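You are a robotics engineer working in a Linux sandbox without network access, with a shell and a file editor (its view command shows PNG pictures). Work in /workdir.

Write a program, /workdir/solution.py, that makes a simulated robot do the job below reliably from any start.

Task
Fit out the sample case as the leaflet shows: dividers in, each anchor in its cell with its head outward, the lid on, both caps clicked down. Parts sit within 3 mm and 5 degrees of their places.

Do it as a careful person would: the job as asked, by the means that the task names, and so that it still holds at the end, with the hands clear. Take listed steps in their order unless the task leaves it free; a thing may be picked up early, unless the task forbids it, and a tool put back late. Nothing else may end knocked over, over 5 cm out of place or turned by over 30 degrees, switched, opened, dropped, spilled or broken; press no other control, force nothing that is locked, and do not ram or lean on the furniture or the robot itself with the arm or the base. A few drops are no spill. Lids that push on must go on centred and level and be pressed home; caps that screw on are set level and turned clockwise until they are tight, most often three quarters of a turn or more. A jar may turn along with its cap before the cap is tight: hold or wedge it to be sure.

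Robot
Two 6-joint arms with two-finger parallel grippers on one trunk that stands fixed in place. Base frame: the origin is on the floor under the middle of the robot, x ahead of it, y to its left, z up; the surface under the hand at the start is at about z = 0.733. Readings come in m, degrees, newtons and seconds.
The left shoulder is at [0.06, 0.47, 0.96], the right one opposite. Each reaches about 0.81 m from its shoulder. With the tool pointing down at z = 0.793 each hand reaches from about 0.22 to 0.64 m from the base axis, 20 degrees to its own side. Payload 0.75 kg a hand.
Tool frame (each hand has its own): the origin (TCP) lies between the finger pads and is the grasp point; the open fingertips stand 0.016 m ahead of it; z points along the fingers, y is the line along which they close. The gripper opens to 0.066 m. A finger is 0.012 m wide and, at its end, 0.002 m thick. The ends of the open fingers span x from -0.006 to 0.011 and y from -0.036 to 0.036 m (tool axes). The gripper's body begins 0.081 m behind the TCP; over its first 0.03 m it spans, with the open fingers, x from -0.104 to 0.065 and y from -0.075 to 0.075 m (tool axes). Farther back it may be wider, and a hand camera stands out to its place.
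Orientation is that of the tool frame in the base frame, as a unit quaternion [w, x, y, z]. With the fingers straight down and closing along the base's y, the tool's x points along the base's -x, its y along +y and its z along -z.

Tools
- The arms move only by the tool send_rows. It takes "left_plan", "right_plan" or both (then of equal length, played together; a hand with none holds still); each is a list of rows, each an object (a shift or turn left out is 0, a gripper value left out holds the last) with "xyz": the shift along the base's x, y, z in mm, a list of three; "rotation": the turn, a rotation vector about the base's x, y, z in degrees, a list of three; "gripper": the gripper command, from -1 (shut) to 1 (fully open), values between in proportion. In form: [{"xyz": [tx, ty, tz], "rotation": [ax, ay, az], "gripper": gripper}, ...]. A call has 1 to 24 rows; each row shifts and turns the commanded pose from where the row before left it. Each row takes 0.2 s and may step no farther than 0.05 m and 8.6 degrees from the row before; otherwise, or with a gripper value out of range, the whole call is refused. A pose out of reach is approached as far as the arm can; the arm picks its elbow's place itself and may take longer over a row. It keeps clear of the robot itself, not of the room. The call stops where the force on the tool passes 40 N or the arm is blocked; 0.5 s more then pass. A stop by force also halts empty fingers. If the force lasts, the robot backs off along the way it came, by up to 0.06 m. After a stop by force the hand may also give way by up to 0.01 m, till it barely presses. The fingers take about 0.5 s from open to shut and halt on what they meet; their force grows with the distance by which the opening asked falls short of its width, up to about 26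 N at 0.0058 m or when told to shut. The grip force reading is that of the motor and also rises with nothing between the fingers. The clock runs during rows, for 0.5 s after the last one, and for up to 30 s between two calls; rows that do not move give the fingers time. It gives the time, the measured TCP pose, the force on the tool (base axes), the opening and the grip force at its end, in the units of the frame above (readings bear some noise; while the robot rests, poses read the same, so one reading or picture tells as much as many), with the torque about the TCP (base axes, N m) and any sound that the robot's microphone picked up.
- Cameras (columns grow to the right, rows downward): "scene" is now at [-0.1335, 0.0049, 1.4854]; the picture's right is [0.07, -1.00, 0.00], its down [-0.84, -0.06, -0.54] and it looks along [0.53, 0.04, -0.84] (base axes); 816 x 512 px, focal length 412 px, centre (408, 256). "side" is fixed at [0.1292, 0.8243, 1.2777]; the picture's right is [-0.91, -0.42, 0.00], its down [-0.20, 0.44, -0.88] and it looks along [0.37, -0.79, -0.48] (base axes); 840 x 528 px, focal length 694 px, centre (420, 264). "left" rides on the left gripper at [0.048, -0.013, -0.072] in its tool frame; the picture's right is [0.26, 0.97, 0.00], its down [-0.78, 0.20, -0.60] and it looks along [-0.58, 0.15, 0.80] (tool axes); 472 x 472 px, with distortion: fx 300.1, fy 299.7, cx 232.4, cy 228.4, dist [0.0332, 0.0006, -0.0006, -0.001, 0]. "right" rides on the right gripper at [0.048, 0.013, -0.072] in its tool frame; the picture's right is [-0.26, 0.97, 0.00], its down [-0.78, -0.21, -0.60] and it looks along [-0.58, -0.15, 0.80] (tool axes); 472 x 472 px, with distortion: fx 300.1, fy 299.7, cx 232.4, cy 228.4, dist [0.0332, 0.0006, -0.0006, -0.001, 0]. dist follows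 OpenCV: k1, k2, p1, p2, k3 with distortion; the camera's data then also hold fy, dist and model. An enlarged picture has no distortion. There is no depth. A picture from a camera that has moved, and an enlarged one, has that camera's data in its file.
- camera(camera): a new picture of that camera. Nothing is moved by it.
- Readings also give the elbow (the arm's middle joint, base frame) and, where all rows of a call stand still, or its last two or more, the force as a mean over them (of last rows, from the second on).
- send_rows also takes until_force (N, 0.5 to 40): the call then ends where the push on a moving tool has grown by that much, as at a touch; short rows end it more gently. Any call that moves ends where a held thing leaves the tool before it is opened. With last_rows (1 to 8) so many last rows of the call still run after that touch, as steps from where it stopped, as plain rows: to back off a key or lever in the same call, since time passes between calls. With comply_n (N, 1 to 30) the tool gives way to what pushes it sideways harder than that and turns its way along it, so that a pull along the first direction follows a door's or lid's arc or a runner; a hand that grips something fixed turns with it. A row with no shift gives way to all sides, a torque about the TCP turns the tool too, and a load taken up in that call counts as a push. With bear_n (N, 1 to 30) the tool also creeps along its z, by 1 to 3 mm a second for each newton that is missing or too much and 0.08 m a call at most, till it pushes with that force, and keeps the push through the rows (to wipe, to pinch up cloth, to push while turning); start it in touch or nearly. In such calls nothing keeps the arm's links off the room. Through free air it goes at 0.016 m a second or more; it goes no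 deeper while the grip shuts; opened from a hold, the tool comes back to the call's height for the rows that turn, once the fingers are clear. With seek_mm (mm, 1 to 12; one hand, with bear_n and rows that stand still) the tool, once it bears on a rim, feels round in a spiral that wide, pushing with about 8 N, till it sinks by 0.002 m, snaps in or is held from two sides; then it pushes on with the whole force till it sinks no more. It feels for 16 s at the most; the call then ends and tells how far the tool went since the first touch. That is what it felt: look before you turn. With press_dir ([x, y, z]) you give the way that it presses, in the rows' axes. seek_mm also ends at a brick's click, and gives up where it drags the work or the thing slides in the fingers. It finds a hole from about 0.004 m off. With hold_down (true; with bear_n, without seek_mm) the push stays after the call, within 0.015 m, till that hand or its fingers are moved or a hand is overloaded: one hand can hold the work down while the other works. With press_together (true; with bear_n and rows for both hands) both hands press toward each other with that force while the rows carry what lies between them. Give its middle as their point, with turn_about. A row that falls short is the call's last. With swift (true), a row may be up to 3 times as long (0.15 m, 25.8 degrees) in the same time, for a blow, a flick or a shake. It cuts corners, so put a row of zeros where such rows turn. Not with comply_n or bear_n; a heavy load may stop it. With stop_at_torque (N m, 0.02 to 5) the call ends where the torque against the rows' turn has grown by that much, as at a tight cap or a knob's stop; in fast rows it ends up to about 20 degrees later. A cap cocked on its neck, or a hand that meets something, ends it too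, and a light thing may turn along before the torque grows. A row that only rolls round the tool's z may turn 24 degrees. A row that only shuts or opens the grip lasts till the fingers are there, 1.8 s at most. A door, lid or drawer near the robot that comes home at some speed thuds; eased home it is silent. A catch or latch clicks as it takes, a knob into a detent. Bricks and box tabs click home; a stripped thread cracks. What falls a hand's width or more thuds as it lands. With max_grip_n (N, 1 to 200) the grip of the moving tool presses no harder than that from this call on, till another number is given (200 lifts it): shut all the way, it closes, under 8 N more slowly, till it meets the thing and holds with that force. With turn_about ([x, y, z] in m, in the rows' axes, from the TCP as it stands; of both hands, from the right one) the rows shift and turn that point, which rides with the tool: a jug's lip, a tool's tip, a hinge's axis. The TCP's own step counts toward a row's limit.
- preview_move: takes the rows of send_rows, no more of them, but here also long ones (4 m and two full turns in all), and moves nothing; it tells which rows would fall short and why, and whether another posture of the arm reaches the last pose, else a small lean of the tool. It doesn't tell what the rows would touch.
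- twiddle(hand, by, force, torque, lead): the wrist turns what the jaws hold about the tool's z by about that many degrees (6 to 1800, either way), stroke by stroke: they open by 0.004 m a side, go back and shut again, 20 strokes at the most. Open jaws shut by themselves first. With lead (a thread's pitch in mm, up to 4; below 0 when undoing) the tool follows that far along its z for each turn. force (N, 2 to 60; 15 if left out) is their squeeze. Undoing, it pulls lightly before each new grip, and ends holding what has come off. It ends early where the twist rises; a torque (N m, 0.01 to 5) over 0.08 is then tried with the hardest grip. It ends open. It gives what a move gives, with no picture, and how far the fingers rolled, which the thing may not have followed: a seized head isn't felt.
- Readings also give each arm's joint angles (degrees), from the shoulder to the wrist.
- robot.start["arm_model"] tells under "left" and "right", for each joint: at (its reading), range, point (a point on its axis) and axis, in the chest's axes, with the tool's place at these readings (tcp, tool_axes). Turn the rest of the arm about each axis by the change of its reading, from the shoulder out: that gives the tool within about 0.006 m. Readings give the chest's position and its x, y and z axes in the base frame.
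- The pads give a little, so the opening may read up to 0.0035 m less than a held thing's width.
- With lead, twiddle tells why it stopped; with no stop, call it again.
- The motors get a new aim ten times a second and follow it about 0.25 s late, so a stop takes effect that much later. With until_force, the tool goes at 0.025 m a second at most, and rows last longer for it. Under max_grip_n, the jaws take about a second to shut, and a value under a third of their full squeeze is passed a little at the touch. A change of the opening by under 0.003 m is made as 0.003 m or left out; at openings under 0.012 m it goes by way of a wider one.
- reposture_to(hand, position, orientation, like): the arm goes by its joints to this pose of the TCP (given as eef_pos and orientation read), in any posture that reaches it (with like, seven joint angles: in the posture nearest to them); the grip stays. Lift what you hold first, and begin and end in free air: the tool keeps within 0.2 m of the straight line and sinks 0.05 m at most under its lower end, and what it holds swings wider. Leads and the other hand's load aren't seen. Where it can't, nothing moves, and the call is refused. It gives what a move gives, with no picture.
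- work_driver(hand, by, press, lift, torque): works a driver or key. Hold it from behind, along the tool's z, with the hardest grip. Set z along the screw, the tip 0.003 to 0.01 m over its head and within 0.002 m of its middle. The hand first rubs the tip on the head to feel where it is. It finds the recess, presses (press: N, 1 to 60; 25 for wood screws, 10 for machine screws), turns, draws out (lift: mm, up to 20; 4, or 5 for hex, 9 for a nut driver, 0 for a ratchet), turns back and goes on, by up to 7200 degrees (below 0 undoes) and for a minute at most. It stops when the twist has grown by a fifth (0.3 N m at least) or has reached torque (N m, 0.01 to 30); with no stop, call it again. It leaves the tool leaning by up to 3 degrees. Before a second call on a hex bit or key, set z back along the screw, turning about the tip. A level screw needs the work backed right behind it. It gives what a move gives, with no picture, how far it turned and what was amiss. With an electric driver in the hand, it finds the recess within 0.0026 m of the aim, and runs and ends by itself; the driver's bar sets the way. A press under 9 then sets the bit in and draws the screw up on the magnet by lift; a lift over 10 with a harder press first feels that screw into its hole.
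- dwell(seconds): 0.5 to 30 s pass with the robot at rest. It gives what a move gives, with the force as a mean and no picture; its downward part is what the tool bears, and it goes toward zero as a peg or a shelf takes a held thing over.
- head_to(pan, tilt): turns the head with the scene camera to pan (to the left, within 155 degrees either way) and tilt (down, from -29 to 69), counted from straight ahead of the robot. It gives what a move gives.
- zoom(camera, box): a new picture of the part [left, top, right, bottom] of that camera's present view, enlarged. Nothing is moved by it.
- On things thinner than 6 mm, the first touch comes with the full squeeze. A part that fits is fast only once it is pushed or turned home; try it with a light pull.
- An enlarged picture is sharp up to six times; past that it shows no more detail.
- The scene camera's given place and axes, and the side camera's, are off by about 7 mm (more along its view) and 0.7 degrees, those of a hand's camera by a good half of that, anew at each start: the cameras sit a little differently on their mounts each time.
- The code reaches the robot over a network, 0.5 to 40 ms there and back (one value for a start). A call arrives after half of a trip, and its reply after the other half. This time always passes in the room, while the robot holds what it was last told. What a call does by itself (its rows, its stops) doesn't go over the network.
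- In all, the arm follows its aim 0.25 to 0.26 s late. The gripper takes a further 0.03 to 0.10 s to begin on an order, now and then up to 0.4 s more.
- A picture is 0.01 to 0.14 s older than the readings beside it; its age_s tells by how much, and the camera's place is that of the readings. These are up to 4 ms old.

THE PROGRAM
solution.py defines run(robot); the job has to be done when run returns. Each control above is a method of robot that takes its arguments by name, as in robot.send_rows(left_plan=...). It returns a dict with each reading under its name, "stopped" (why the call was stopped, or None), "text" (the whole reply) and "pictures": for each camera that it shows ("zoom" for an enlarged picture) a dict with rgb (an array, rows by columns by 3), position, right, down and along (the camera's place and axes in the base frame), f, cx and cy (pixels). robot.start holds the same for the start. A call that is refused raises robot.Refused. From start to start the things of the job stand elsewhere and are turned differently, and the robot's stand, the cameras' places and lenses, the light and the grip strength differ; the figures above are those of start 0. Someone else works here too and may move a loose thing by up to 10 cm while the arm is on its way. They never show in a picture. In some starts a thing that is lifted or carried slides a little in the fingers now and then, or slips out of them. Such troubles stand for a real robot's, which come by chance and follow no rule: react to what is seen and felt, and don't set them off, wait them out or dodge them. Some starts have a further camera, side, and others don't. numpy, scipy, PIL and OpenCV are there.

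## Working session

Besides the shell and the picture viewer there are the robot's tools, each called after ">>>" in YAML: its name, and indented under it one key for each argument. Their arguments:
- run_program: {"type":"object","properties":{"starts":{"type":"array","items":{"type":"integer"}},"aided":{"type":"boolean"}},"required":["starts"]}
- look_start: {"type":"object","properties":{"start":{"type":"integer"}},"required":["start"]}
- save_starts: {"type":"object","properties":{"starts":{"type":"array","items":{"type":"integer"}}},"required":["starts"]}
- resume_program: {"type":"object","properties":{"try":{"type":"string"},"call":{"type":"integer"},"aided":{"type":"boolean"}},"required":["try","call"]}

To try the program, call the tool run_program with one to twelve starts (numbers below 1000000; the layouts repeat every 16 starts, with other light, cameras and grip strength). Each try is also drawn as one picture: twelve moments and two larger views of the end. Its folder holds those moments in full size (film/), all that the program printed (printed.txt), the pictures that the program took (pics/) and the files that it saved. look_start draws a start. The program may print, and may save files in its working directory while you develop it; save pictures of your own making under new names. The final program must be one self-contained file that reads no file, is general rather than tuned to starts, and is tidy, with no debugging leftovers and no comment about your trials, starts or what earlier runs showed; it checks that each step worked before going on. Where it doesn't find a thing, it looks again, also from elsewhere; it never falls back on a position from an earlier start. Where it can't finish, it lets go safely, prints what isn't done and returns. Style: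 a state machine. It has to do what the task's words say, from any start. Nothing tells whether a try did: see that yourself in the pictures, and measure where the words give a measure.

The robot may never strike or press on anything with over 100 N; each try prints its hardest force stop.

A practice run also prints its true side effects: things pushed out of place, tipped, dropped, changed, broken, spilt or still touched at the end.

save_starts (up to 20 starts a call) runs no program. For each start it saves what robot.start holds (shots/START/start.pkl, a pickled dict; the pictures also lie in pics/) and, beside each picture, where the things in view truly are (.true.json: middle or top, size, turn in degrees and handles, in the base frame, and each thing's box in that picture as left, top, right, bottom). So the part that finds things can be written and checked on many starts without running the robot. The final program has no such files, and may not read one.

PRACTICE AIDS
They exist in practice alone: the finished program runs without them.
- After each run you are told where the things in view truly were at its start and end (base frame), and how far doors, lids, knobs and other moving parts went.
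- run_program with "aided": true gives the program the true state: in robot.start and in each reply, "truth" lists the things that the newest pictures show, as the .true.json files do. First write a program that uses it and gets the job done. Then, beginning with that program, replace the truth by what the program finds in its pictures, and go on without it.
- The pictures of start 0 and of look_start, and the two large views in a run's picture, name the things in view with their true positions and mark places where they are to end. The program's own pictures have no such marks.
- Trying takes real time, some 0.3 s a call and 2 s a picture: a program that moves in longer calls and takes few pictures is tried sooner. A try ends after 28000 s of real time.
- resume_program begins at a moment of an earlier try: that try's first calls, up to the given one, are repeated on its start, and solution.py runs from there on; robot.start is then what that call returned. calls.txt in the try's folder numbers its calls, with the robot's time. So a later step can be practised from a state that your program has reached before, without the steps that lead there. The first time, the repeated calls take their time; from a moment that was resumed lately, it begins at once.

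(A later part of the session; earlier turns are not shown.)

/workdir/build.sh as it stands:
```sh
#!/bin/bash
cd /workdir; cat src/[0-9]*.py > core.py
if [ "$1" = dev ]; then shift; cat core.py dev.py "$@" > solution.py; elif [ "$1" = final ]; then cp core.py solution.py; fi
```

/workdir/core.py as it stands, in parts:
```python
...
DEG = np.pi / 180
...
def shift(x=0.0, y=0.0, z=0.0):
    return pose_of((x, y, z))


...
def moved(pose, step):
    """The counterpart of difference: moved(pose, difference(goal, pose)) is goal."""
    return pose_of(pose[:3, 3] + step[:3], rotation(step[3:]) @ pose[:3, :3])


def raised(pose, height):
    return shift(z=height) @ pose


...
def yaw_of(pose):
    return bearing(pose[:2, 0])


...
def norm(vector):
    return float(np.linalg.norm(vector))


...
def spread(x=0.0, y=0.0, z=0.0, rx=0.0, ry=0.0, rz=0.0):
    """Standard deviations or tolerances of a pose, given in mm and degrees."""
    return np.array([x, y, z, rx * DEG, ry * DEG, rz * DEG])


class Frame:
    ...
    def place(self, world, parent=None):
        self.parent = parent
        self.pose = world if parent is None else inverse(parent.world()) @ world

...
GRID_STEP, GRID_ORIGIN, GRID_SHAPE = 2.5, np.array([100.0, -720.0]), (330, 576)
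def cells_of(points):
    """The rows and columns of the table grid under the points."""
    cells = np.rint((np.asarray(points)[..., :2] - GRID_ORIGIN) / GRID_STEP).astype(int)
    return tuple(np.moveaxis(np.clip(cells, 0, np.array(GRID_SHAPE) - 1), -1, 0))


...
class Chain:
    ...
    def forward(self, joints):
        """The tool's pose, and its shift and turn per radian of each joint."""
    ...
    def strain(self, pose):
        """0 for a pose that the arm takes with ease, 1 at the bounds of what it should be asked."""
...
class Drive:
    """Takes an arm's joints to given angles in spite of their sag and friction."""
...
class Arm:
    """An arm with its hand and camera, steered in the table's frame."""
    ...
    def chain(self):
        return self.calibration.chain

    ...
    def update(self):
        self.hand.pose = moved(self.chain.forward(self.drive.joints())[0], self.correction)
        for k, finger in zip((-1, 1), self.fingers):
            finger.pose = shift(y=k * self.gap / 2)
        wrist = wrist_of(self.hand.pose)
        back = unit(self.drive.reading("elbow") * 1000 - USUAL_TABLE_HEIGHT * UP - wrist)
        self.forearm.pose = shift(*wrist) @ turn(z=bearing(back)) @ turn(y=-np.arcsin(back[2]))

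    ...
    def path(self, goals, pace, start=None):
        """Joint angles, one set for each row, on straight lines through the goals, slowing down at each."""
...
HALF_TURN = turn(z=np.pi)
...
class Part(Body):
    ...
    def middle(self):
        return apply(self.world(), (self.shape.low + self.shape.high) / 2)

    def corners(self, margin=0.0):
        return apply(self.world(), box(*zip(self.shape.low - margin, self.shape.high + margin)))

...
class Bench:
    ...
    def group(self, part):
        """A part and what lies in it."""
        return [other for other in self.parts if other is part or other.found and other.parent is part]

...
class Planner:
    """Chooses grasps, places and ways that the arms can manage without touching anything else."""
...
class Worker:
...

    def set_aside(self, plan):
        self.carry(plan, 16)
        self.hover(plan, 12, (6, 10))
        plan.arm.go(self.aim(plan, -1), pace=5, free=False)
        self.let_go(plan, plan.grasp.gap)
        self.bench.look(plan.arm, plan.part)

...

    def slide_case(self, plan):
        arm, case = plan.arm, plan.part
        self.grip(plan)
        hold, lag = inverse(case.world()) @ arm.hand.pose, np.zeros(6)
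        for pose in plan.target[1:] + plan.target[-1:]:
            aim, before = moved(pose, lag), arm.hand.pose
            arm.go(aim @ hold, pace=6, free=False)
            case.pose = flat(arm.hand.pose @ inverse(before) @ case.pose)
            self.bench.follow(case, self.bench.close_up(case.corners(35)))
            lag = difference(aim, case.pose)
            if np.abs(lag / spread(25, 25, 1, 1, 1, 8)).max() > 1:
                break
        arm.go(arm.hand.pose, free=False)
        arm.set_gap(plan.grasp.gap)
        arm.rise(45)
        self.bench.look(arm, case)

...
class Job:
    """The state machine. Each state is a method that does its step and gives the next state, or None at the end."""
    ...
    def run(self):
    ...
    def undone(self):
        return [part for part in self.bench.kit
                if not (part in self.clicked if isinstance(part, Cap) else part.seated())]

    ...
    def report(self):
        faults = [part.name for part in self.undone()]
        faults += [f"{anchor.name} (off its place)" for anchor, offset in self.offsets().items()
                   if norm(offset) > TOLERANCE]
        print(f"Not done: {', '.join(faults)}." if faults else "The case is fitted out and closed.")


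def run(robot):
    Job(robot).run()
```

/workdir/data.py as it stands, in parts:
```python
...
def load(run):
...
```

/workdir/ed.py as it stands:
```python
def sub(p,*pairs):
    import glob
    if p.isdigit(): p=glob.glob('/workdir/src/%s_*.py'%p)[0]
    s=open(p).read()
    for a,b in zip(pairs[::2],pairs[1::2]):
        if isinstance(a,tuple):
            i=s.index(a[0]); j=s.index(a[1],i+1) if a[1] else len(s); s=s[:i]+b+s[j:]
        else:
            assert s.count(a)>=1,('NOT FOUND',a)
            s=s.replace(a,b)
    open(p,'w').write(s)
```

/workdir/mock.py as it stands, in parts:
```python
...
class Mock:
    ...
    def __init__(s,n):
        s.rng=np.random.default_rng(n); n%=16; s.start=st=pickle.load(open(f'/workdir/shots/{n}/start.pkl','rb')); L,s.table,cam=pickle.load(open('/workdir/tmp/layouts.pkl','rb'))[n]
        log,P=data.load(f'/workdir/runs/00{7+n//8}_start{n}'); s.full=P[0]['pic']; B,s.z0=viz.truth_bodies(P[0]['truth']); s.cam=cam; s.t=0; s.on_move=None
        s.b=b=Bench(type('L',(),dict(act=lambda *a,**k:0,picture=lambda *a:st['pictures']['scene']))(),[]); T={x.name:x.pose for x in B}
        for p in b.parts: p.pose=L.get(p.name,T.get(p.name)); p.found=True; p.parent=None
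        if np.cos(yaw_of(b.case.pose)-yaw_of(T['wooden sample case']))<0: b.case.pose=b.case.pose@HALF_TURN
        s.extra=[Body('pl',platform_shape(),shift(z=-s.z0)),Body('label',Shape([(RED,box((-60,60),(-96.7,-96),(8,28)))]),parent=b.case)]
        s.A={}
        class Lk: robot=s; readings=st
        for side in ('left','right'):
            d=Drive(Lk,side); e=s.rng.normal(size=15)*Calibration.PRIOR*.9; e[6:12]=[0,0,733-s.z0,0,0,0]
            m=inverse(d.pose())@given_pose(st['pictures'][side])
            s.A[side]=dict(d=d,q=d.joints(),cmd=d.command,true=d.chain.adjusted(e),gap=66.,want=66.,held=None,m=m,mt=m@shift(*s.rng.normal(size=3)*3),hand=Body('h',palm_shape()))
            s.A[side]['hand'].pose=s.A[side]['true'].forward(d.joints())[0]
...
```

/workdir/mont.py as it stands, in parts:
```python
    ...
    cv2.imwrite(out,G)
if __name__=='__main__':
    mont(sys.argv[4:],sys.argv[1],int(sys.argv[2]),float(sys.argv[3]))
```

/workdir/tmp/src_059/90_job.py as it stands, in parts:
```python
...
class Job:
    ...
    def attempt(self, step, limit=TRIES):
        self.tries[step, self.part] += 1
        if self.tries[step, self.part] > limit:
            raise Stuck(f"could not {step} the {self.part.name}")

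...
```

View /workdir/tmp/m.png

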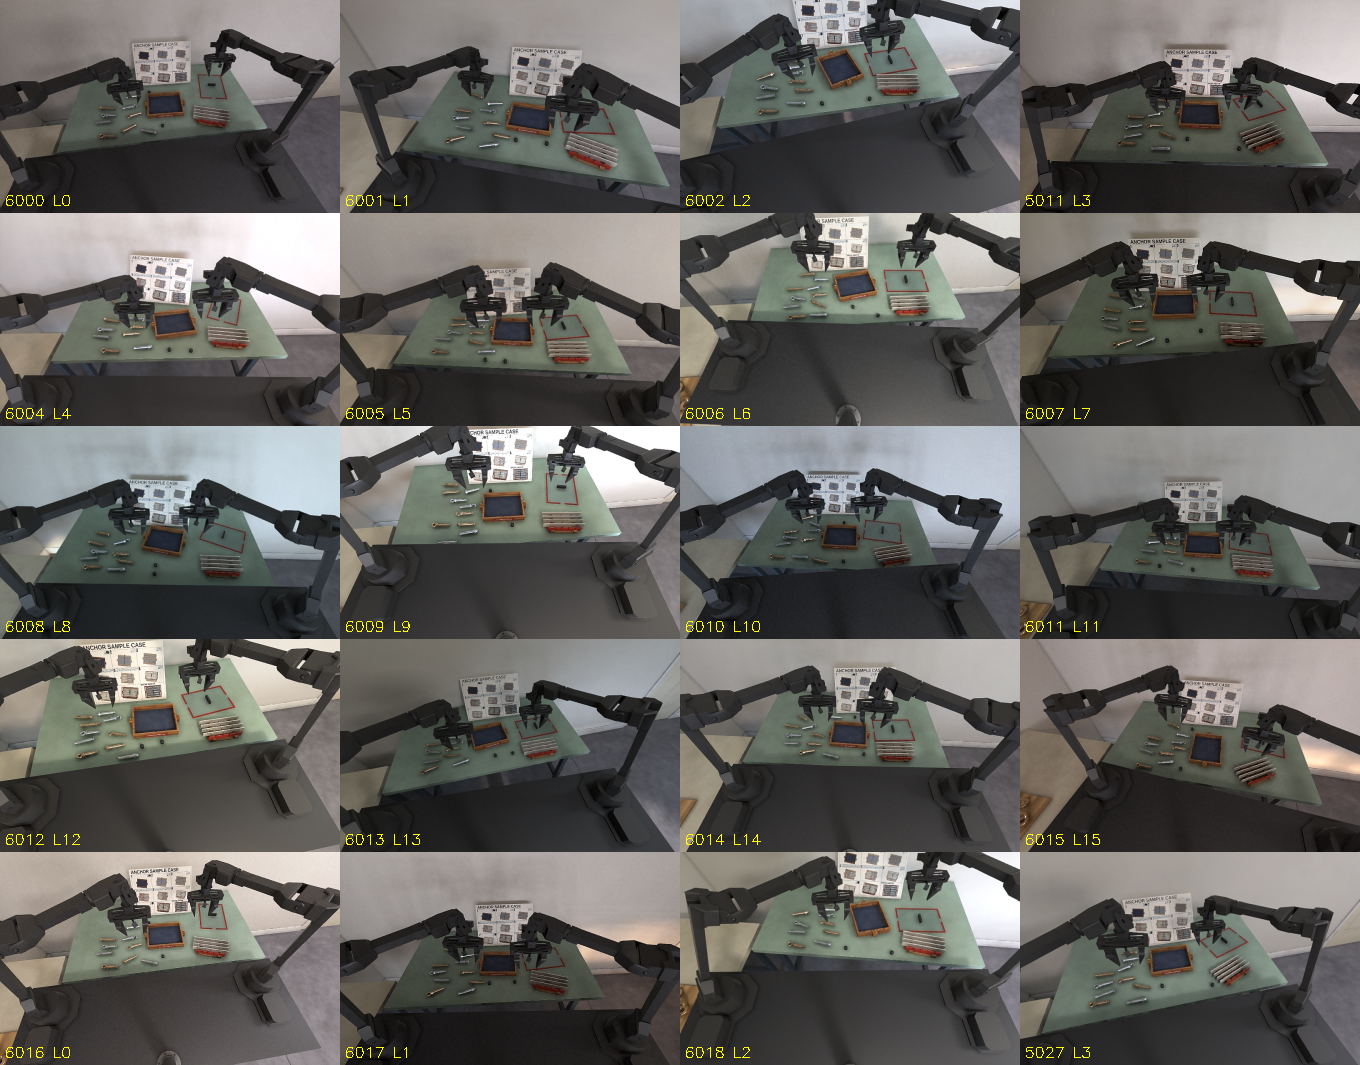

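```bash
cd /workdir && sed -n 1,200p dev.py | cut -c1-220 | head -60; head -30 tmp/t81.py | cut -c1-200; ls runs/059_start193 | grep -v jpg | head -30; grep -l "random" tmp/*.py
```

```text
# ------------------------------------------------------------------------------- development only
import pickle as _pk, time as _time, traceback as _tb, sys as _sys
np.set_printoptions(precision=2, suppress=True, linewidth=220)
U = spread(1, 1, 1, 1, 1, 1)
class Log:
    def __init__(s, robot):
        s.r = robot; s.log = [('start', {}, s.strip(robot.start))]; s.start = robot.start; s.Refused = robot.Refused; s.last = robot.start; s.tag = ''; s.truth = {}; s.note(robot.start)
    def note(s, r):
        T = r.get('truth') or []
        for t in T:
            if 'white' not in t['name']: s.truth[t['name']] = t
        s.whites = [t for t in T if 'white' in t['name']] or getattr(s, 'whites', [])
    def strip(s, r):
        o = {k: v for k, v in r.items() if k != 'pictures'}
        o['pictures'] = {c: {**{k: v for k, v in p.items() if k != 'rgb'}, 'shape': p['rgb'].shape} for c, p in r.get('pictures', {}).items()}
        return o
    def __getattr__(s, n):
        def f(**k):
            t = _time.time()
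            r = getattr(s.r, n)(**k)
            o = s.strip(r); o['wall'] = _time.time() - t; o['tag'] = s.tag
            s.log.append((n, k, o))
            if 'left_eef_pos' in r: s.last = r
            if r.get('pictures'): s.note(r)
            for l in r['text'].split('\n'):
                if 'sound' in l.lower() or 'heard' in l.lower(): say('   SOUND', l)
            if r.get('stopped'): say('   STOPPED', r['stopped'])
            return r
        return f
    def save(s): _pk.dump(s.log, open('log.pkl', 'wb'))
def say(*a): print('%4d %4.0f' % (len(RB.log) - 1, RB.last['time']), *a)
def overlay(fit, name):
    ims = []
    for view in dict.fromkeys(o.view for o in fit.outlines):
        im = np.uint8(np.clip(view.rgb[..., ::-1] * 1.25, 0, 255)).copy()
        for o in fit.outlines:
            if o.view is view:
                for p, m in zip(view.project(apply(o.body.world(), o.points)), o.misfit):
                    cv2.circle(im, (int(p[0] * 8), int(p[1] * 8)), 6, (0, 255, 0) if abs(m) < 1.5 else (255, 0, 255), -1, cv2.LINE_AA, 3)
        ims.append(cv2.copyMakeBorder(im, 0, 512 - len(im), 0, 0, cv2.BORDER_CONSTANT))
    if ims: cv2.imwrite('o%04d%s.jpg' % (len(RB.log) - 1, name), np.hstack(ims), [cv2.IMWRITE_JPEG_QUALITY, 80])
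def tpose(t): return shift(*np.array(t['centre']) * 1000) @ turn(z=t['yaw'] * DEG)
def hook(cls, name, after=None, before=None):
    real = getattr(cls, name)
    def f(self, *a, **k):
        if before: before(self, *a, **k)
        r = real(self, *a, **k)
        if after: after(self, r, *a, **k)
        return r
    setattr(cls, name, f)
def compare(bench):
    if not RB.truth: return
    P = [(a, RB.truth[a.name]) for a in bench.anchors if a.found and a.name in RB.truth]
    A = np.array([a.world()[:2, 3] for a, t in P]) @ [1, 1j]; B = np.array([t['centre'][:2] for a, t in P]) @ [1000, 1000j]
    r = np.sum((A - A.mean()) * np.conj(B - B.mean())); r /= abs(r)
    say('vs truth: mm', np.abs(A - A.mean() - (B - B.mean()) * r).round(1), 'deg', np.array([wrap(yaw_of(a.world()) - np.angle(r) - t['yaw'] * DEG) / DEG for a, t in P]).round(0))
_real_run = globals().get('run')
def run(robot):
    global RB
"""first surveys: best share per non-anchor part"""
import sys,os,pickle,glob; sys.path.insert(0,'/workdir')
from replay import *
from multiprocessing import Pool
real=Bench.try_poses
def one(run):
    R=Replay(run); b=R.b; R.link.readings=R.P[min(k for k in R.P if k>R.i)]['last']; [a.update() for a in b.arms]; out=collections.defaultdict(list)
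    def tp(s,part,poses,views):
        r=real(s,part,poses,views)
        if not isinstance(part,Anchor): out[part.name[:4]].append('%.2f'%r[0])
        return r
    Bench.try_poses=tp; b.survey()
    return run[-3:]+' '+' '.join(k+' '+'/'.join(v) for k,v in out.items())+str([p.name for p in b.parts if not p.found])
print(*Pool(2).map(one,sys.argv[1:]),sep='\n')
calls.txt
film
film.png
log.pkl
pics
printed.txt
solution.py
tmp/t10.py
tmp/t6.py
```

```bash
cd /workdir && sed -n '/^class Link/,/^class Drive/p' src/60_arm.py; cat mkres.py | cut -c1-220; sed -n '/^class Frame/,/^class Body/p' src/*.py | head -70
```

```text
class Link:
    """The robot's controls, its latest readings, and how many caps it has heard click home and not pop off."""

    def __init__(self, robot):
        self.robot, self.readings, self.clicks = robot, robot.start, 0

    def act(self, control, **arguments):
        try:
            self.readings = getattr(self.robot, control)(**arguments)
        except self.robot.Refused as refusal:
            raise Setback(f"{control} was refused: {refusal}") from refusal
        heard = str(self.readings.get("heard"))
        self.clicks += heard.count("snap") + heard.count("click") - heard.count("pop")
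        return self.readings

    def picture(self, camera, part=None):
        """A picture without distortion of a camera's whole view, or of a part of it."""
        height, width = self.robot.start["pictures"][camera]["rgb"].shape[:2]
        return self.robot.zoom(camera=camera, box=part or [0, 0, width, height])["pictures"]["zoom"]


class Drive:
"""mkres.py RUN_startN call -> tmp/res.py with begin(rb), which restores the job as it was at that call (needs a snap there)"""
import pickle,sys,base64,zlib
log=pickle.load(open(f'runs/{sys.argv[1]}/log.pkl','rb')); i=int(sys.argv[2])
S=log[i][2]['snap'][-1]; st={k:log[0][2][k] for k in ('arm_model','chest position','chest axes','pictures')}
open('tmp/res.py','w').write('''
import base64,zlib
_S,_ST=_pk.loads(zlib.decompress(base64.b64decode(%r)))
def begin(rb):
    rb.start=dict(rb.start,**_ST); rb.start['pictures']={c:dict(p,rgb=np.zeros(p['shape'])) for c,p in _ST['pictures'].items()}; rb.log[0]=('start',{},rb.strip(rb.start))
    Job(rb); F=frames_of(B)
    for n,(pose,par,found,tint) in _S['frames'].items():
        F[n].pose,F[n].parent=pose,F.get(par)
        if found is not None: F[n].found=found
        if tint is not None: F[n].last_tint=F[n].first_tint=tint
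    for a in B.arms:
        c=a.calibration; c.errors,c.covariance,a.correction,h=_S['arms'][a.side]; a.calibrated=True; c.chain=c.given.adjusted(c.errors); a.update()
        for p in hand_poses(a,CALIBRATION_VIEWS+SEARCH_VIEWS)+[a.park_pose()]:
            q=c.chain.solve(p); c.sightings.append((q,c.chain.forward(q)[0],np.linalg.inv(np.diag(c.NOISE**2))))
    B.table=_S['table']; B.levelled=B.label_seen=True
'''%base64.b64encode(zlib.compress(pickle.dumps((S,st)))))
class Frame:
    """A pose that is counted from a parent frame, or from the table if it has none."""

    def __init__(self, pose=None, parent=None):
        self.pose = np.eye(4) if pose is None else pose
        self.parent = parent

    def world(self):
        return self.pose if self.parent is None else self.parent.world() @ self.pose

    def place(self, world, parent=None):
        self.parent = parent
        self.pose = world if parent is None else inverse(parent.world()) @ world

    @contextlib.contextmanager
    def imagined_at(self, world):
        pose, parent = self.pose, self.parent
        self.place(world)
        yield
        self.pose, self.parent = pose, parent

    def level_axes(self):
        """Takes a small shift and turn in the frame's own axes to a step, as nudge takes it."""
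        world = self.world()
        axes = (turn(z=-yaw_of(world)) @ world)[:3, :3]
        return block_diag(axes, np.linalg.inv(np.column_stack([[1, 0, 0], axes[1], axes[2]])))

    def nudge(self, step):
        """Shifts the frame ahead, to its left and straight up, and changes its roll, pitch and yaw."""
        world = self.world()
        level = turn(z=yaw_of(world))[:3, :3]
        self.place(moved(world, np.r_[level @ step[:3], level @ [0, *step[4:]]]) @ turn(x=step[3]), self.parent)

    def lineage(self):
        return [self] + ([] if self.parent is None else self.parent.lineage())


# --------------------------------------------------------------------------------------------- models

TABLE, WOOD, FELT, RED, WHITE, BLACK, GOLD, SILVER, BRASS, RACK, PAPER, UNKNOWN = range(12)

CASE_X, CASE_Y, WALL = 117.5, 96.5, 8.0
FLOOR, RIM = 6.0, 36.0
PIN_X, PIN_TOP = 125.7, 49.7
CROSS_HALF, LONG_HALF, DIVIDER_HEIGHT = 91.0, 112.0, 29.0
GROOVES = (-54.0, -18.0, 18.0, 54.0)
RACK_PITCH, RACK_FLOOR = 26.0, 9.0
LID_X, LID_Y, LID_FRAME, LID_HEIGHT, LID_PANE = 135.5, 96.5, 8.0, 4.2, 3.5
HANDLE_X, HANDLE_Y, HANDLE_TOP = 5.9, 30.0, 22.7
CAP_RADIUS, CAP_HEIGHT = 10.0, 17.7
SLEEVE_RADIUS, WASHER_RADIUS = 7.0, 12.0
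FINGERTIP, FULL_GAP = 16.0, 66.0
USUAL_TABLE_HEIGHT = 733.0

# The leaflet's plan, seen from the labelled side: x to the right, y to the back.
CELL_X = {GOLD: -55.5, SILVER: 55.5}
CELL_Y = {"eye": 72.0, "hook": 36.0, "dome": 0.0, "stud": -36.0, "countersunk": -72.0}
METAL_NAME = {GOLD: "gold", SILVER: "silver"}
WASHER_AT = {"eye": 10.4, "hook": 10.4, "dome": 27.0, "stud": 31.0, "countersunk": 47.0}


class Shape:
    """A union of convex pieces, each given as (colour, corner points)."""

    def __init__(self, pieces):
        points, planes, edges, first_plane, middles = [], [], [], [], []
        for number, (_, corners) in enumerate(pieces):
            hull = ConvexHull(corners)
            _, first, face = np.unique(hull.equations.round(4) + 0.0, axis=0, return_index=True,
                                       return_inverse=True)
```

```bash
cd /workdir && cat > tmp/t88.py <<'E'
"""collect first complete snaps per layout, in the table's frame"""
import sys,pickle,glob; sys.path.insert(0,'/workdir')
from core import *
np.set_printoptions(precision=0,suppress=True,linewidth=250)
L={}
for d in sorted(glob.glob('runs/0[45]*_start*'))[::-1]:
    n=int(d.split('start')[1])
    try: log=pickle.load(open(d+'/log.pkl','rb'))
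    except Exception: continue
    if n==195 or log[0][2]['time']>1: continue
    S=[s for l in log[:140] for s in l[2].get('snap',[])]
    S=[s for s in S if all(f[2] is not False for f in s['frames'].values()) and s['table'] is not None]
    if not S: continue
    s=S[0]; c=s['frames']['case'][0]
    key=(n%16,)
    while key in L and norm(L[key]['frames']['case'][0][:2,3]-c[:2,3])>40: key+=(1,)
    if key not in L: L[key]=dict(s,start=log[0][2],n=n)
pickle.dump(L,open('tmp/layouts.pkl','wb'))
for k in sorted(L):
    s=L[k]; cells=np.argwhere(s['table'])*GRID_STEP+GRID_ORIGIN
    (cx,cy),(w,h),a=cv2.minAreaRect(np.float32(cells))
    f=lambda n:'%4d %4d %4d'%(*s['frames'][n][0][:2,3],yaw_of(s['frames'][n][0])/DEG)
    print(k,s['n'],'table',cells.min(0),cells.max(0),round((a+45)%90-45),'| case',f('case'),'| rack',f('rack'),'| lid',f('lid'),'| leaf',f('leaflet'),'| caps',f('first cap')[:9],f('second cap')[:9])
print(list(s['frames']))
E
./py tmp/t88.py
```

```text
(0,) 208 table [ 230. -670.] [922. 562.] 0 | case  491  -59  -91 | rack  354 -340 -107 | lid  649 -442  169 | leaf  713  -77    0 | caps  630   42  330  -28
(1,) 193 table [ 245. -552.] [922. 700.] 2 | case  557   61  -90 | rack  395 -247 -105 | lid  614 -245   97 | leaf  771    4    4 | caps  401  114  409  -42
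(2,) 194 table [ 232. -720.] [922. 528.] -6 | case  570 -120 -168 | rack  371 -400 -104 | lid  564 -430   87 | leaf  777 -144   -4 | caps  359   18  326 -227
(3,) 179 table [ 220. -655.] [922. 572.] 0 | case  518  -47   88 | rack  360 -377  -67 | lid  617 -428  109 | leaf  681  -28    0 | caps  297 -243  350   23
(4,) 196 table [ 288. -622.] [922. 625.] 2 | case  547  -23  -80 | rack  439 -326  -95 | lid  705 -376  158 | leaf  748   69   -6 | caps  358 -114  363    1
(5,) 181 table [ 245. -598.] [922. 632.] 0 | case  492   13   90 | rack  360 -299  -87 | lid  558 -311   99 | leaf  632   91    9 | caps  290   43  294  150
(6,) 182 table [ 222. -660.] [922. 628.] 4 | case  494  -20  -75 | rack  348 -346  -86 | lid  558 -359   91 | leaf  635  101    5 | caps  278 -158  333  -12
(6, 1) 166 table [ 228. -555.] [922. 718.] 5 | case  490   84  -75 | rack  344 -240  -86 | lid  553 -254   91 | leaf  618  197    5 | caps  274  -52  329   93
(7,) 199 table [ 238. -660.] [922. 622.] -5 | case  554    1   84 | rack  306 -328 -100 | lid  539 -342   78 | leaf  672   36   -4 | caps  319   55  357 -123
(8,) 184 table [ 230. -532.] [905. 698.] 0 | case  517   52 -101 | rack  337 -268  -91 | lid  577 -334   66 | leaf  670   99   -1 | caps  284   95  338   94
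(8, 1) 168 table [ 220. -632.] [890. 598.] 0 | case  503  -47 -101 | rack  324 -367  -91 | lid  563 -434   66 | leaf  655   -2   -1 | caps  271   -3  325   -5
(9,) 201 table [ 228. -635.] [922. 648.] 4 | case  459   10  -86 | rack  342 -322  -91 | lid  619 -369  173 | leaf  690   23    3 | caps  598   93  332  -41
(9, 1) 185 table [ 238. -582.] [922. 700.] 5 | case  517   63  -86 | rack  400 -270  -90 | lid  677 -316  173 | leaf  745   74    4 | caps  655  145  390   10
(10,) 202 table [ 238. -640.] [922. 655.] -6 | case  481   14   83 | rack  307 -309  -83 | lid  522 -294   76 | leaf  696   49   -2 | caps  289    3  624  -15
(11,) 187 table [ 290. -672.] [922. 580.] -2 | case  552  -28   89 | rack  401 -311  -92 | lid  610 -344   81 | leaf  766   37    5 | caps  378  227  363   29
(12,) 204 table [ 225. -660.] [922. 578.] 0 | case  443  -38   86 | rack  327 -383  -90 | lid  547 -373   98 | leaf  611   73   -2 | caps  297   46  305  -56
(12, 1) 188 table [ 232. -592.] [922. 655.] 2 | case  485   32  -91 | rack  376 -314  -89 | lid  595 -300   99 | leaf  671  164   -2 | caps  348   11  337  115
(13,) 205 table [ 290. -612.] [922. 648.] 3 | case  611   18  -80 | rack  438 -296  -87 | lid  653 -333   94 | leaf  810  -45    1 | caps  438   -8  436 -120
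(14,) 206 table [ 220. -602.] [922. 648.] -2 | case  446   12  -93 | rack  315 -270  -90 | lid  502 -290   91 | leaf  668 -101    3 | caps  617  -28  298  -80
(15,) 207 table [ 225. -552.] [922. 718.] 4 | case  474   70 -175 | rack  375 -230  -55 | lid  638 -288   85 | leaf  737  103    7 | caps  294  191  636  205
['leaflet', 'case', 'rack', 'cross divider', 'long divider 1', 'long divider 2', 'long divider 3', 'long divider 4', 'gold eye anchor', 'gold hook anchor', 'gold dome anchor', 'gold stud anchor', 'gold countersunk anchor', 'silver eye anchor', 'silver hook anchor', 'silver dome anchor', 'silver stud anchor', 'silver countersunk anchor', 'lid', 'first cap', 'second cap', 'scene', 'platform', 'lefthand', 'leftforearm', 'leftcamera', 'leftgrip', 'leftf0', 'leftf1', 'righthand', 'rightforearm', 'rightcamera', 'rightgrip', 'rightf0', 'rightf1']
```

```bash
cd /workdir && cat > stress.py <<'E'
"""stress.py first last [v]: planner + kinematics only, on random layouts"""
import sys,pickle,time,io; sys.path.insert(0,'/workdir')
from core import *
import core
from multiprocessing import Pool
np.set_printoptions(precision=0,suppress=True,linewidth=250)
L=list(pickle.load(open('/workdir/tmp/layouts.pkl','rb')).values())
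PICS=pickle.load(open('/workdir/shots/6000/start.pkl','rb'))['pictures']
class R:
    Refused=KeyError
    def __init__(s,st): s.start=dict(st,pictures=PICS)
    def head_to(s,**k): return s.start
    def zoom(s,camera,box): return {'pictures':{'zoom':PICS[camera]}}
NOTES=[]
_j=Drive.joints
Drive.joints=lambda s: s.q if hasattr(s,'q') else _j(s)
Arm.gap=property(lambda s:getattr(s,'g',66.))
def go(s,*goals,gap=None,pace=28,free=True):
    path=s.path(goals,pace); P=[s.chain.forward(q)[0] for q in path]
    m=norm(P[-1][:3,3]-goals[-1][:3,3])
    st=max(s.chain.strain(p) for p in P)
    if m>2 or st>1.5: NOTES.append(f'{s.side[0]} strain {st:.2f} miss {m:.0f} {J.part.name}')
    s.drive.q=path[-1]
    if gap is not None: s.g=gap
    s.update()
Arm.go=go
def set_gap(s,g): s.g=max(g,8); s.update()
Arm.set_gap=set_gap; Arm.feels=lambda s,w:True; Arm.pinches=lambda s:False
Arm.press=lambda s,f:setattr(s.link,'clicks',s.link.clicks+(f>10))
for n in 'look inspect survey follow close_up search'.split(): setattr(Bench,n,lambda *a,**k:None)
_route=Planner.route
def route(s,arm,goal):
    best=[]; real=s.clearance
    s.clearance=lambda *a,**k:(best.append(real(*a,**k)),best[-1])[1]
    try: return _route(s,arm,goal)
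    finally:
        del s.clearance
        if max(best)<4: NOTES.append(f'route {max(best):.0f} {J.part.name}')
Planner.route=route
def noted(name):
    real=getattr(Worker,name)
    def f(s,p):
        STEPS.append((name,p.part.name,p.arm.side[0],p.part.middle()[:2].round().tolist())); return real(s,p)
    setattr(Worker,name,f)
for n in ('set_aside','slide_case','seat'): noted(n)
def centre(s): return np.mean([f[0][:3,3] for n,f in s['frames'].items() if n in('case','rack','lid','leaflet')]*2+[f[0][:3,3] for n,f in s['frames'].items() if 'anchor' in n],axis=0)*[1,1,0]
def hull(B,p):
    return cv2.convexHull(np.float32(np.vstack([m.corners()[:,:2] for m in B.group(p)])))
def apart(a,b):
    if cv2.intersectConvexConvex(a,b)[0]>0: return -1
    return min(-cv2.pointPolygonTest(x,tuple(map(float,q[0])),True) for x,y in((a,b),(b,a)) for q in y)
def setup(seed):
    global J,STEPS
    rng=np.random.default_rng(seed); base=L[seed%len(L)]; STEPS=[]; NOTES.clear()
    J=Job(R(base['start'])); B=J.bench; B.table=base['table']; B.levelled=B.label_seen=True
    B.platform.place(raised(np.eye(4),-733))
    for a in J.arms: a.calibrated=True
    parts=[B.case,B.rack,B.lid,B.leaflet,*B.anchors,*B.caps]
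    while True:
        done=[]
        for p in parts:
            for _ in range(300):
                d=base if seed<len(L) else L[rng.integers(len(L))]; pose=shift(*centre(base)-centre(d))@d['frames'][p.name][0]
                if seed>=len(L):
                    pose=moved(pose,spread(14,14,rz=2 if p is B.leaflet else 9)*rng.normal(size=6))
                    if rng.random()<0.08 and p is not B.leaflet: pose=moved(pose,spread(rz=rng.uniform(-180,180)))
                    if p is B.case and (np.sin(yaw_of(pose))>0)!=(rng.random()<0.2): pose=pose@HALF_TURN
                p.place(pose); p.found=True; h=hull(B,p)
                if seed<len(L) or all(apart(h,o)>14 for o in done) and (p is B.leaflet or B.table[cells_of(h[:,0])].all()): break
            else: break
            done.append(h)
        if len(done)==len(parts): return J
def draw(B,name):
    im=np.uint8(cv2.resize(np.uint8(B.table)*90,None,fx=2,fy=2))[...,None].repeat(3,2).copy()
    for p in B.parts:
        cv2.polylines(im,[cv2.convexHull(np.int32((p.corners()[:,:2]-GRID_ORIGIN)[:,::-1]/GRID_STEP*2))],True,(0,200,255) if 'gold' in p.name else (255,255,255))
    cv2.imwrite(name,im[::-1,::-1])
def one(seed):
    t=time.time(); setup(seed); B=J.bench; o=io.StringIO()
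    f=lambda p:'%d,%d,%d'%(*p.pose[:2,3],yaw_of(p.pose)/DEG)
    d=f'case {f(B.case)} rack {f(B.rack)} lid {f(B.lid)}'
    if V: draw(B,'tmp/m0.png')
    with contextlib.redirect_stdout(o): J.run()
    if V: draw(B,'tmp/m1.png'); print(*STEPS,sep='\n')
    out=list(dict.fromkeys(l[:60] for l in o.getvalue().split('\n') if l and 'fitted out' not in l and 'Not done' not in l))
    return f"{seed} {'FAIL' if J.undone() else 'ok'} {time.time()-t:.0f}s asides {sum(s[0]=='set_aside' for s in STEPS)} slides {sum(s[0]=='slide_case' for s in STEPS)} "+(f"{d} -> {f(B.case)} {out} {list(dict.fromkeys(NOTES))[:4]}" if out or NOTES else '')
V=len(sys.argv)>3
if __name__=='__main__':
    seeds=range(int(sys.argv[1]),int(sys.argv[2])) if ',' not in sys.argv[1] else [int(x) for x in sys.argv[1].split(',') if x]
    for r in Pool(2).imap(one,seeds): print(r,flush=True)
E
./build.sh; time ./py stress.py 18 30
```

```text
18 ok 29s asides 5 slides 1 
19 ok 26s asides 4 slides 1 case 490,84,-75 rack 344,-240,-86 lid 553,-254,91 -> 353,30,-85 [] ['l strain 2.19 miss 0 silver hook anchor', 'l strain 1.74 miss 0 silver hook anchor', 'l strain 1.64 miss 0 silver hook anchor']
20 ok 71s asides 6 slides 1 case 543,-45,-99 rack 326,-394,-94 lid 625,-452,99 -> 352,30,-89 [] ['l strain 1.58 miss 0 silver hook anchor', 'l strain 1.54 miss 0 silver hook anchor']
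21 ok 25s asides 5 slides 1 
22 ok 22s asides 4 slides 1 
23 ok 23s asides 5 slides 1 
24 ok 29s asides 4 slides 1 
25 ok 26s asides 5 slides 1 
26 ok 26s asides 5 slides 1 
27 ok 23s asides 5 slides 1 
28 ok 70s asides 7 slides 1 
29 ok 65s asides 6 slides 1 
real	3m38.664s
user	7m5.261s
sys	0m0.428s
```

```bash
cd /workdir && (nohup ./py stress.py 30 130 > tmp/stress1.txt 2>&1 &); grep -n -B14 -A6 "held back" runs/059_start194/printed.txt | cut -c1-170; for n in 194 207 206; do grep INSPECT runs/059_start$n/printed.txt | tail -3 | cut -c1-140; done
```

```text
467- 710 1026   go [548. 390.  21.] miss [-0.6 -0.1 -0.  -0.1  0.1  0. ]
468- 712 1026 look l gold countersunk anchor 0.99 0.97 0.00 1.00 0.99 0.00 dh [-0.2  0.   0.4 -0.2  0.1  0.1]
469- 713 1027   gap 0 -> 13.4 28.4
470- 714 1029   go [547. 390.  46.] miss [-4.7  1.2 -6.8  0.3  0.9  0.1]
471- 715 1031   go [543. 391. 111.] miss [-2.2  0.2 -3.4  0.3  0.2  0.3]
472- 717 1038   go [432. -15. 110.] miss [ 1.3  0.9  1.7  0.8  0.  -0.6]
473- 720 1038 look l gold countersunk anchor 0.90 0.96 0.91 0.98 1.00 0.89 dh [-0.1  0.2 -0.4  0.4  0.2  0.2] grip [-0.8 -0.1 -0.6 -0.1  0.1 -0. ]
474- 721 1042   go [434. -19.  68.] miss [ 0.7  0.7  1.2  0.2 -0.4  0.4]
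475- 724 1042 look l gold countersunk anchor 0.93 0.96 0.91 1.00 0.98 0.98 dh [ 0.6 -0.3 -0.  -0.   0.2 -0.2] grip [-0.8 -0.2 -0.6 -0.2  0.2  0.1]
476- 727 1042 look l gold countersunk anchor 0.93 0.96 0.91 0.99 0.98 0.98 dh [-0.  -0.  -0.1  0.   0.   0. ] grip [-0.8 -0.2 -0.7 -0.2  0.3  0.1]
477- 728 1050   go [434. -19.  39.] miss [-0.2  2.7 -3.4  0.6  0.1  0.1]
478- 729 1051   go [434. -19.  39.] miss [ 1.6 -1.9  2.8 -0.5 -0.  -0. ]
479- 730 1052   go [434. -19.  39.] miss [-0.   0.4 -2.  -0.1  0.2  0. ]
480- 731 1054   go [434. -19.  39.] miss [ 3.6 -2.9  7.1 -0.6 -0.5 -0.1]
481:Setback: the left hand is held back.
482- 732 1056   go [435. -19.  81.] miss [-2.5  2.5 -8.6  1.1  0.9 -0.2]
483- 734 1066   go [290. 520. 300.] miss [-1.3 -2.7  1.8  0.3 -0.   0. ]
484- 743 1066 INSPECT x [-0.6 -0.4 -1.  -0.6] y [-0.  -0.4  1.8  0.2] not seated ['gold countersunk anchor', 'silver eye anchor', 'silver hook anchor', 'silver dome ancho
485- 743 1066    TRUE x [-0.1 -0.7  0.9  0.5] y [-0.2 -0.5  1.4  0. ]
486- 743 1066 SURVEY missing [] case [368.  38.] 83 True 83.0
487- 743 1066 SEAT gold countersunk anchor left [-1.  1.] roll -1
1060 1527 INSPECT x [-0.6 -0.5 -0.9 -0.6 -0.1  0.3  0.5  0.2  0.   0.3] y [-0.1 -0.5  1.6 -0.  -0.   0.1 -0.   1.8 -0.2 -0.4] not seated ['l
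1114 1615 INSPECT x [-0.9 -0.6 -1.1 -0.7 -0.3  0.3  0.4 -0.   0.1  0.3] y [ 0.2 -0.5  1.6  0.   0.1  0.2 -0.   1.9 -0.1 -0.3] not seated ['f
1236 1796 INSPECT x [-0.9 -0.6 -1.  -0.7 -0.3  0.3  0.3 -0.1 -0.   0.2] y [ 0.1 -0.6  1.5  0.   0.1  0.2 -0.1  1.8 -0.1 -0.4] not seated [] 
 962 1362 INSPECT x [-1.2 -0.5 -0.  -1.2  0.2 -0.3 -0.5  0.1 -0.3 -1. ] y [ 0.9  1.1  0.2  1.7  0.6 -1.5  0.4 -0.2 -0.   0.3] not seated ['l
1014 1446 INSPECT x [-1.3 -0.4 -0.1 -1.2  0.3 -0.6 -0.7 -0.1 -0.7 -1.5] y [ 0.8  1.   0.2  1.8  0.7 -1.6  0.3 -0.2  0.   0.4] not seated ['f
1151 1674 INSPECT x [-1.3 -0.5 -0.2 -1.2  0.2 -0.7 -0.7 -0.2 -0.5 -1.5] y [ 0.8  1.   0.2  1.8  0.7 -1.6  0.2 -0.2  0.   0.4] not seated [] 
 911 1371 INSPECT x [ 0.2 -0.2 -0.3 -0.  -0.6  0.7 -0.9  0.2 -0.6  0.1] y [-0.5 -0.4  0.  -0.4 -0.3 -0.4 -0.1  0.3 -0.1 -0.1] not seated ['l
 955 1444 INSPECT x [ 0.2 -0.2 -0.5 -0.1 -0.5  0.6 -1.1  0.3 -0.7 -0. ] y [-0.7 -0.4 -0.  -0.4 -0.3 -0.8 -0.2  0.3 -0.  -0.3] not seated ['f
1121 1703 INSPECT x [-0.  -0.3 -0.6 -0.1 -0.5  0.7 -1.   0.4 -0.6 -0. ] y [-0.9 -0.5 -0.1 -0.4 -0.3 -0.9 -0.2  0.2 -0.1 -0.3] not seated [] 
```

```bash
cd /workdir && grep -n -B9 -A5 "left the tool" runs/047_start157/printed.txt | cut -c1-170 | head -24; grep -n -m1 -B32 "no hand reaches" runs/053_start167/printed.txt | cut -c1-170
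```

```text
268- 416  572   go [ 461. -335.   40.] miss [ 1.  -0.6  2.4 -0.1 -0.3  0.2]
269- 418  572 look r long divider 3 0.94 0.89 0.00 0.95 1.00 0.00 dh [-0.2 -0.  -0.3  0.1  0.  -0. ]
270- 419  574   go [ 461. -335.   40.] miss [ 0.7  1.9  1.2  0.  -0.4  0.2]
271- 420  575   go [ 461. -335.   40.] miss [ 1.   0.2  0.1  0.  -0.2  0.3]
272- 421  576   go [ 461. -335.   40.] miss [-1.1 -0.2 -0.9  0.   0.1  0.3]
273- 422  578   go [ 461. -335.   40.] miss [ 0.  -0.4  0.1 -0.2  0.2  0. ]
274- 424  578 look r long divider 3 0.96 0.90 0.00 0.98 1.00 0.00 dh [ 0.1  0.   0.5  0.  -0.1 -0. ]
275- 425  580   gap 0 -> 2.0 30.4
276- 426  582   go [ 462. -334.   66.] miss [ 0.7  0.6  0.8  0.2 -0.2  0.2]
277: 427  583    STOPPED stopped in row 5 (right hand): the held thing left the tool; the commanded pose is now the measured one
278:Setback: the right arm stopped: stopped in row 5 (right hand): the held thing left the tool; the commanded pose is now the measured one.
279- 429  593   go [ 290. -520.  300.] miss [ 2.6  1.2 10.4 -0.2  1.   0.1]
280- 438  593 SURVEY missing ['long divider 3'] case [382.  19.] -80 True -80.0
281- 439  605   go [292. 521. 295.] miss [ 0.2 -0.5 -1.4 -0.1  0.2  0. ]
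282- 441  612   go [330. 400. 150.] miss [-2.6 -1.1 -4.5  0.2  0.6  0.3]
283- 442  612 SEARCH left missing ['long divider 3']
117- 185  289   go [335. 470.  53.] miss [ 1.1 -0.4  2.3 -0.1 -0.3  0.2]
118- 187  289 look l first cap 0.97 0.84 0.00 0.97 1.00 0.00 dh [-0.1 -0.4 -0.2 -0.  -0.1 -0.1]
119- 187  289 LAID first cap [-2.3 -0.3 -0.   0.  -0.  -0. ]
120- 188  294   go [290. 520. 300.] miss [-0.7  0.8  1.6  0.2 -0.3  0.2]
121- 197  294 SURVEY missing [] case [543. -10.] 84 True 84.0
122- 197  294 SLIDE right [-51.  92.  35.] 11 [(543.0, -10.0, 84), (353.0, 40.0, 94)]
123- 198  299   go [ 290. -520.  304.] miss [ 1.1 -0.5 -1.2 -0.   0.6 -0.1]
124- 200  305   go [445. -50.  67.] miss [-0.9 -1.  -0.  -0.2  0.2 -0.1]
125- 203  305 look r case 0.94 0.94 0.84 0.99 0.98 0.98 dh [-1.3 -0.3 -0.1  0.2  0.1  0.3]
126- 204  308   go [445. -51.  59.] miss [-0.1  0.6  1.6  0.2  0.   0.2]
127- 207  308 look r case 0.97 0.93 0.86 0.98 0.98 0.98 dh [-0.  -0.1  0.3 -0.1  0.  -0. ]
128- 208  312   go [445. -51.  35.] miss [ 0.9 -0.1  1.1  0.  -0.2  0. ]
129- 209  313   go [445. -51.  35.] miss [ 0.2  0.4  0.4  0.1 -0.  -0. ]
130- 212  313 look r case 0.91 0.91 0.87 0.96 0.98 0.98 dh [ 0.  -0.3 -0.1  0.1  0.  -0. ]
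131- 213  316   gap 0 -> 7.6 32.9
132- 214  318   go [427. -47.  36.] miss [ 7.3 -5.8  0.2  0.1 -0.3 -0.9]
133- 216  320   go [402. -38.  36.] miss [ 8.5 -5.7 -0.2  0.  -0.4 -1.1]
134- 218  323   go [382. -34.  36.] miss [ 8.7 -6.9 -0.1  0.3 -0.3 -1.5]
135- 220  325   go [364. -30.  36.] miss [ 9.7 -4.6 -0.2 -0.  -0.2 -1. ]
136- 222  327   go [345. -29.  36.] miss [ 9.1 -4.5 -0.4  0.1 -0.3 -1.3]
137- 224  329   go [327. -26.  36.] miss [ 8.9 -5.  -0.5  0.  -0.2 -1.5]
138- 226  332   go [310. -22.  36.] miss [ 7.7 -3.5 -0.4  0.2  0.1 -1.2]
139- 228  334   go [293. -20.  36.] miss [ 8.4 -3.8 -0.4 -0.2 -0.1 -1.3]
140- 230  336   go [274. -16.  36.] miss [ 6.8 -4.4 -0.4 -0.2 -0.2 -1. ]
141- 232  338   go [257. -12.  36.] miss [ 9.3 -4.  -0.5  0.  -0.2 -1.6]
142- 234  340   go [255. -13.  36.] miss [ 8.  -3.7 -0.5 -0.1 -0.  -1.1]
143- 236  342   go [263. -16.  35.] miss [ 0.1  0.1 -0.   0.  -0.1 -0.2]
144- 237  343   gap 26 -> 25.5 0.0
145- 238  345   go [263. -16.  80.] miss [ 0.5  0.6 -0.8  0.2 -0.2 -0.4]
146- 241  345 look r case 0.93 0.94 0.96 0.96 0.99 0.95 dh [-0.   1.1  0.6  0.1  0.2  0.1]
147- 242  352   go [ 290. -520.  300.] miss [-1.   0.2 -1.9  0.1  0.3  0.5]
148- 251  352 SURVEY missing [] case [351.  41.] 94 True 95.0
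149:Setback: no hand reaches the cross divider.
```

```bash
cd /workdir && cat > tmp/e1.py <<'E'
from ed import sub
sub('90','''truly moves."""
        for arm in (arm''','''truly moves."""
        self.attempt("show the hands' cameras", 4)
        for arm in (arm''')
E
PYTHONPATH=. ./py tmp/e1.py && sleep 540; cat tmp/stress1.txt | cut -c1-330 | awk 'NF>8'; wc -l tmp/stress1.txt
```

```text
34 ok 27s asides 4 slides 1 case 442,115,-174 rack 332,-249,-61 lid 569,-319,70 -> 353,29,95 [] ['l strain 1.94 miss 0 case', 'l strain 1.93 miss 0 case']
36 ok 26s asides 5 slides 1 case 533,25,-92 rack 347,-276,-73 lid 546,-327,100 -> 353,20,-82 [] ['l strain 1.69 miss 0 silver hook anchor', 'l strain 2.14 miss 0 silver hook anchor', 'l strain 2.10 miss 0 silver hook anchor']
37 ok 33s asides 6 slides 1 case 515,-61,142 rack 331,-378,-97 lid 641,-423,-177 -> 353,29,92 [] ['l strain 1.79 miss 0 silver hook anchor', 'l strain 1.75 miss 0 silver hook anchor']
48 ok 60s asides 5 slides 1 case 565,12,-86 rack 460,-285,-56 lid 746,-375,99 -> 368,29,-86 [] ['l strain 1.71 miss 0 gold hook anchor', 'l strain 1.68 miss 0 gold hook anchor']
54 ok 27s asides 4 slides 1 case 451,111,-91 rack 353,-247,-92 lid 558,-237,94 -> 352,39,-91 [] ['l strain 1.71 miss 0 silver hook anchor', 'l strain 2.23 miss 0 silver hook anchor', 'l strain 2.24 miss 0 silver hook anchor']
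28 tmp/stress1.txt
```

```bash
cd /workdir && sed -n '/^class Chain/,/^class Calibration/p' src/50_chain.py; sed -n 1,16p src/50_chain.py; grep -h -B3 "out of reach" runs/05[0-9]_start*/printed.txt | grep -v "^--" | cut -c1-120 | tail -30
```

```text
class Chain:
    """The six joints of an arm, in the base frame."""

    def __init__(self, start, side):
        model = start["arm_model"][side]
        chest = pose_of(np.array(start["chest position"]) * 1000, np.array(start["chest axes"]).T)
        self.at = np.array(model["at"])[JOINTS] * DEG
        self.limits = np.array(model["range"])[JOINTS] * DEG
        self.points = apply(chest, np.array(model["point"])[JOINTS] * 1000)
        self.axes = np.array([unit(chest[:3, :3] @ model["axis"][j]) for j in JOINTS])
        axes = Rotation.from_matrix(chest[:3, :3] @ np.array(model["tool_axes"]).T).as_matrix()
        self.tool = pose_of(apply(chest, np.array(model["tcp"]) * 1000), axes)

    @property
    def shoulder(self):
        return self.points[1]

    def adjusted(self, errors):
        """The chain in the table's frame, given the errors of its joints' zeros, its base and its tool."""
        base, other = moved(np.eye(4), errors[6:12]) @ shift(z=-USUAL_TABLE_HEIGHT), copy.copy(self)
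        other.at = self.at - errors[:6]
        other.points, other.axes = apply(base, self.points), self.axes @ base[:3, :3].T
        other.tool = base @ self.tool @ shift(*errors[12:])
        return other

    def forward(self, joints):
        """The tool's pose, and its shift and turn per radian of each joint."""
        pose, points, axes = np.eye(4), [], []
        for point, axis, angle in zip(self.points, self.axes, joints - self.at):
            points.append(apply(pose, point))
            axes.append(pose[:3, :3] @ axis)
            swing = rotation(axis * angle)
            pose = pose @ pose_of(point - swing @ point, swing)
        pose = pose @ self.tool
        return pose, np.hstack([np.cross(axes, pose[:3, 3] - points), axes]).T

    def stretch(self, pose):
        """How far the wrist is from the shoulder."""
        return norm(wrist_of(pose) - self.shoulder)

    def solve(self, goal):
        """The joint angles, with the elbow up and the wrist bent down, that come nearest to a pose."""
        joints = np.array([0, 20, 90, 0, 0, 0]) * DEG
        swing = bearing(wrist_of(goal) - self.shoulder) - bearing(wrist_of(self.tool) - self.shoulder)
        joints[0] = self.at[0] + self.axes[0, 2] * wrap(swing)
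        for _ in range(12):
            pose, rates = self.forward(joints)
            miss = wrist_of(goal) - wrist_of(pose)
            if norm(miss) < 1:
                break
            wrist_rates = rates[:3, :3] - WRIST_BEHIND * np.cross(rates[3:, :3].T, pose[:3, 2]).T
            joints[:3] += np.clip(np.linalg.solve(wrist_rates, miss), -0.5, 0.5)
            joints[2] = max(joints[2], 5 * DEG)
        pose, rates = self.forward(joints)
        roll, bend = rates[3:, 3], rates[3:, 4]
        wrist = np.column_stack([roll, bend, np.cross(roll, bend)])
        joints[3:] = Rotation.from_matrix(wrist.T @ goal[:3, :3] @ pose[:3, :3].T @ wrist).as_euler("XYX")
        return self.refine(goal, joints)

    def refine(self, goal, joints):
        for _ in range(2):
            pose, rates = self.forward(joints)
            joints = joints + np.clip(np.linalg.solve(rates, difference(goal, pose)), -0.1, 0.1)
        return joints

    def strain(self, pose):
        """0 for a pose that the arm takes with ease, 1 at the bounds of what it should be asked."""
        if self.stretch(pose) > 601:
            return 1 + (self.stretch(pose) - 590) / 30
        joints = self.solve(pose)
        room = np.minimum(joints - self.limits[:, 0], self.limits[:, 1] - joints) / DEG
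        return max(0.0, (self.stretch(pose) - 520) / 70, 1 + (JOINT_MARGINS - room).max() / 12,
                   (abs(joints[3]) / DEG - 65) / 20, (28 - joints[4] / DEG) / 14)


class Calibration:

# ----------------------------------------------------------------------------------------- kinematics

JOINTS = [0, 1, 3, 4, 5, 6]
JOINT_MARGINS = np.array([10, 2, 10, 10, 10, 10])  # degrees to keep from the ends of their ranges
WRIST_BEHIND = 200.0


def downward(yaw, lean=0.0):
    """The hand's axes, fingers down and camera toward yaw. A positive lean takes the wrist away from that side."""
    return turn(z=yaw) @ turn(x=np.pi) @ turn(y=lean)


def wrist_of(pose):
    return pose[:3, 3] - WRIST_BEHIND * pose[:3, 2]

 743  976 look l gold countersunk anchor 0.92 0.92 0.00 0.97 0.73 0.00 dh [-1.  -0.1 -0.2  0.1 -0.1  0.1]
 744  978   go [714. 191.  22.] miss [-1.9  0.9  0.9  0.2  0.   0.3]
 745  980   go [714. 191.  22.] miss [-1.9  0.9  0.9  0.2  0.   0.3]
Setback: the left arm stopped: out of reach.
 266  378   go [ 231. -367.   40.] miss [-0.4 -1.   1.5 -0.2  0.1 -0.1]
 268  378 look r cross divider 0.89 0.96 0.00 0.99 0.94 0.00 dh [-0.   0.5  0.2  0.1  0.1  0.1]
 269  380   go [ 231. -367.   40.] miss [-0.4 -0.3  1.7 -0.1  0.1  0.1]
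Setback: the right arm stopped: out of reach.
 304  426   go [ 231. -367.   40.] miss [ 0.4 -0.8  1.5 -0.2  0.3 -0.4]
 305  427   go [ 231. -367.   40.] miss [-0.6 -0.8  1.5 -0.2  0.4 -0. ]
 306  428   go [ 231. -367.   40.] miss [-1.8 -1.2  1.1 -0.4  0.4 -0.2]
Setback: the right arm stopped: out of reach.
 327  459 look r cross divider 0.95 0.98 0.00 0.93 0.97 0.00 dh [-0.1  0.2  0.1  0.  -0.1  0.1]
 328  461   go [ 231. -367.   40.] miss [-1.4 -0.   2.1  0.1  0.3  0. ]
 329  463   go [ 231. -367.   40.] miss [0.5 0.9 1.7 0.1 0.3 0.2]
Setback: the right arm stopped: out of reach.
 362  505 look r cross divider 0.90 0.97 0.00 0.97 0.95 0.00 dh [-0.1  0.1  0.1 -0.  -0.   0. ]
 363  507   go [ 231. -367.   40.] miss [-1.1 -1.2  1.3 -0.4  0.3  0.5]
 364  508   go [ 231. -367.   40.] miss [-0.7 -0.8  1.3 -0.3  0.3  0.6]
Setback: the right arm stopped: out of reach.
 391  548   go [ 231. -367.   40.] miss [-2.2 -1.   1.1 -0.2  0.7 -0. ]
 392  549   go [ 231. -367.   40.] miss [-1.6 -0.6  1.2 -0.1  0.4 -0.3]
 394  549 look r cross divider 0.89 0.97 0.00 0.96 0.96 0.00 dh [ 0.1  0.3 -0.1  0.   0.1  0. ]
Setback: the right arm stopped: out of reach.
 690  933 look l silver hook anchor 0.88 0.93 0.00 0.92 0.74 0.00 dh [ 0.2 -0.2  0.1 -0.1 -0.   0.1]
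 691  935   gap 0 -> 13.2 32.7
 692  937   go [462. 247.  46.] miss [ 0.  -0.2  0.3  0.2  0.3 -0.4]
Setback: the left arm stopped: out of reach.
```

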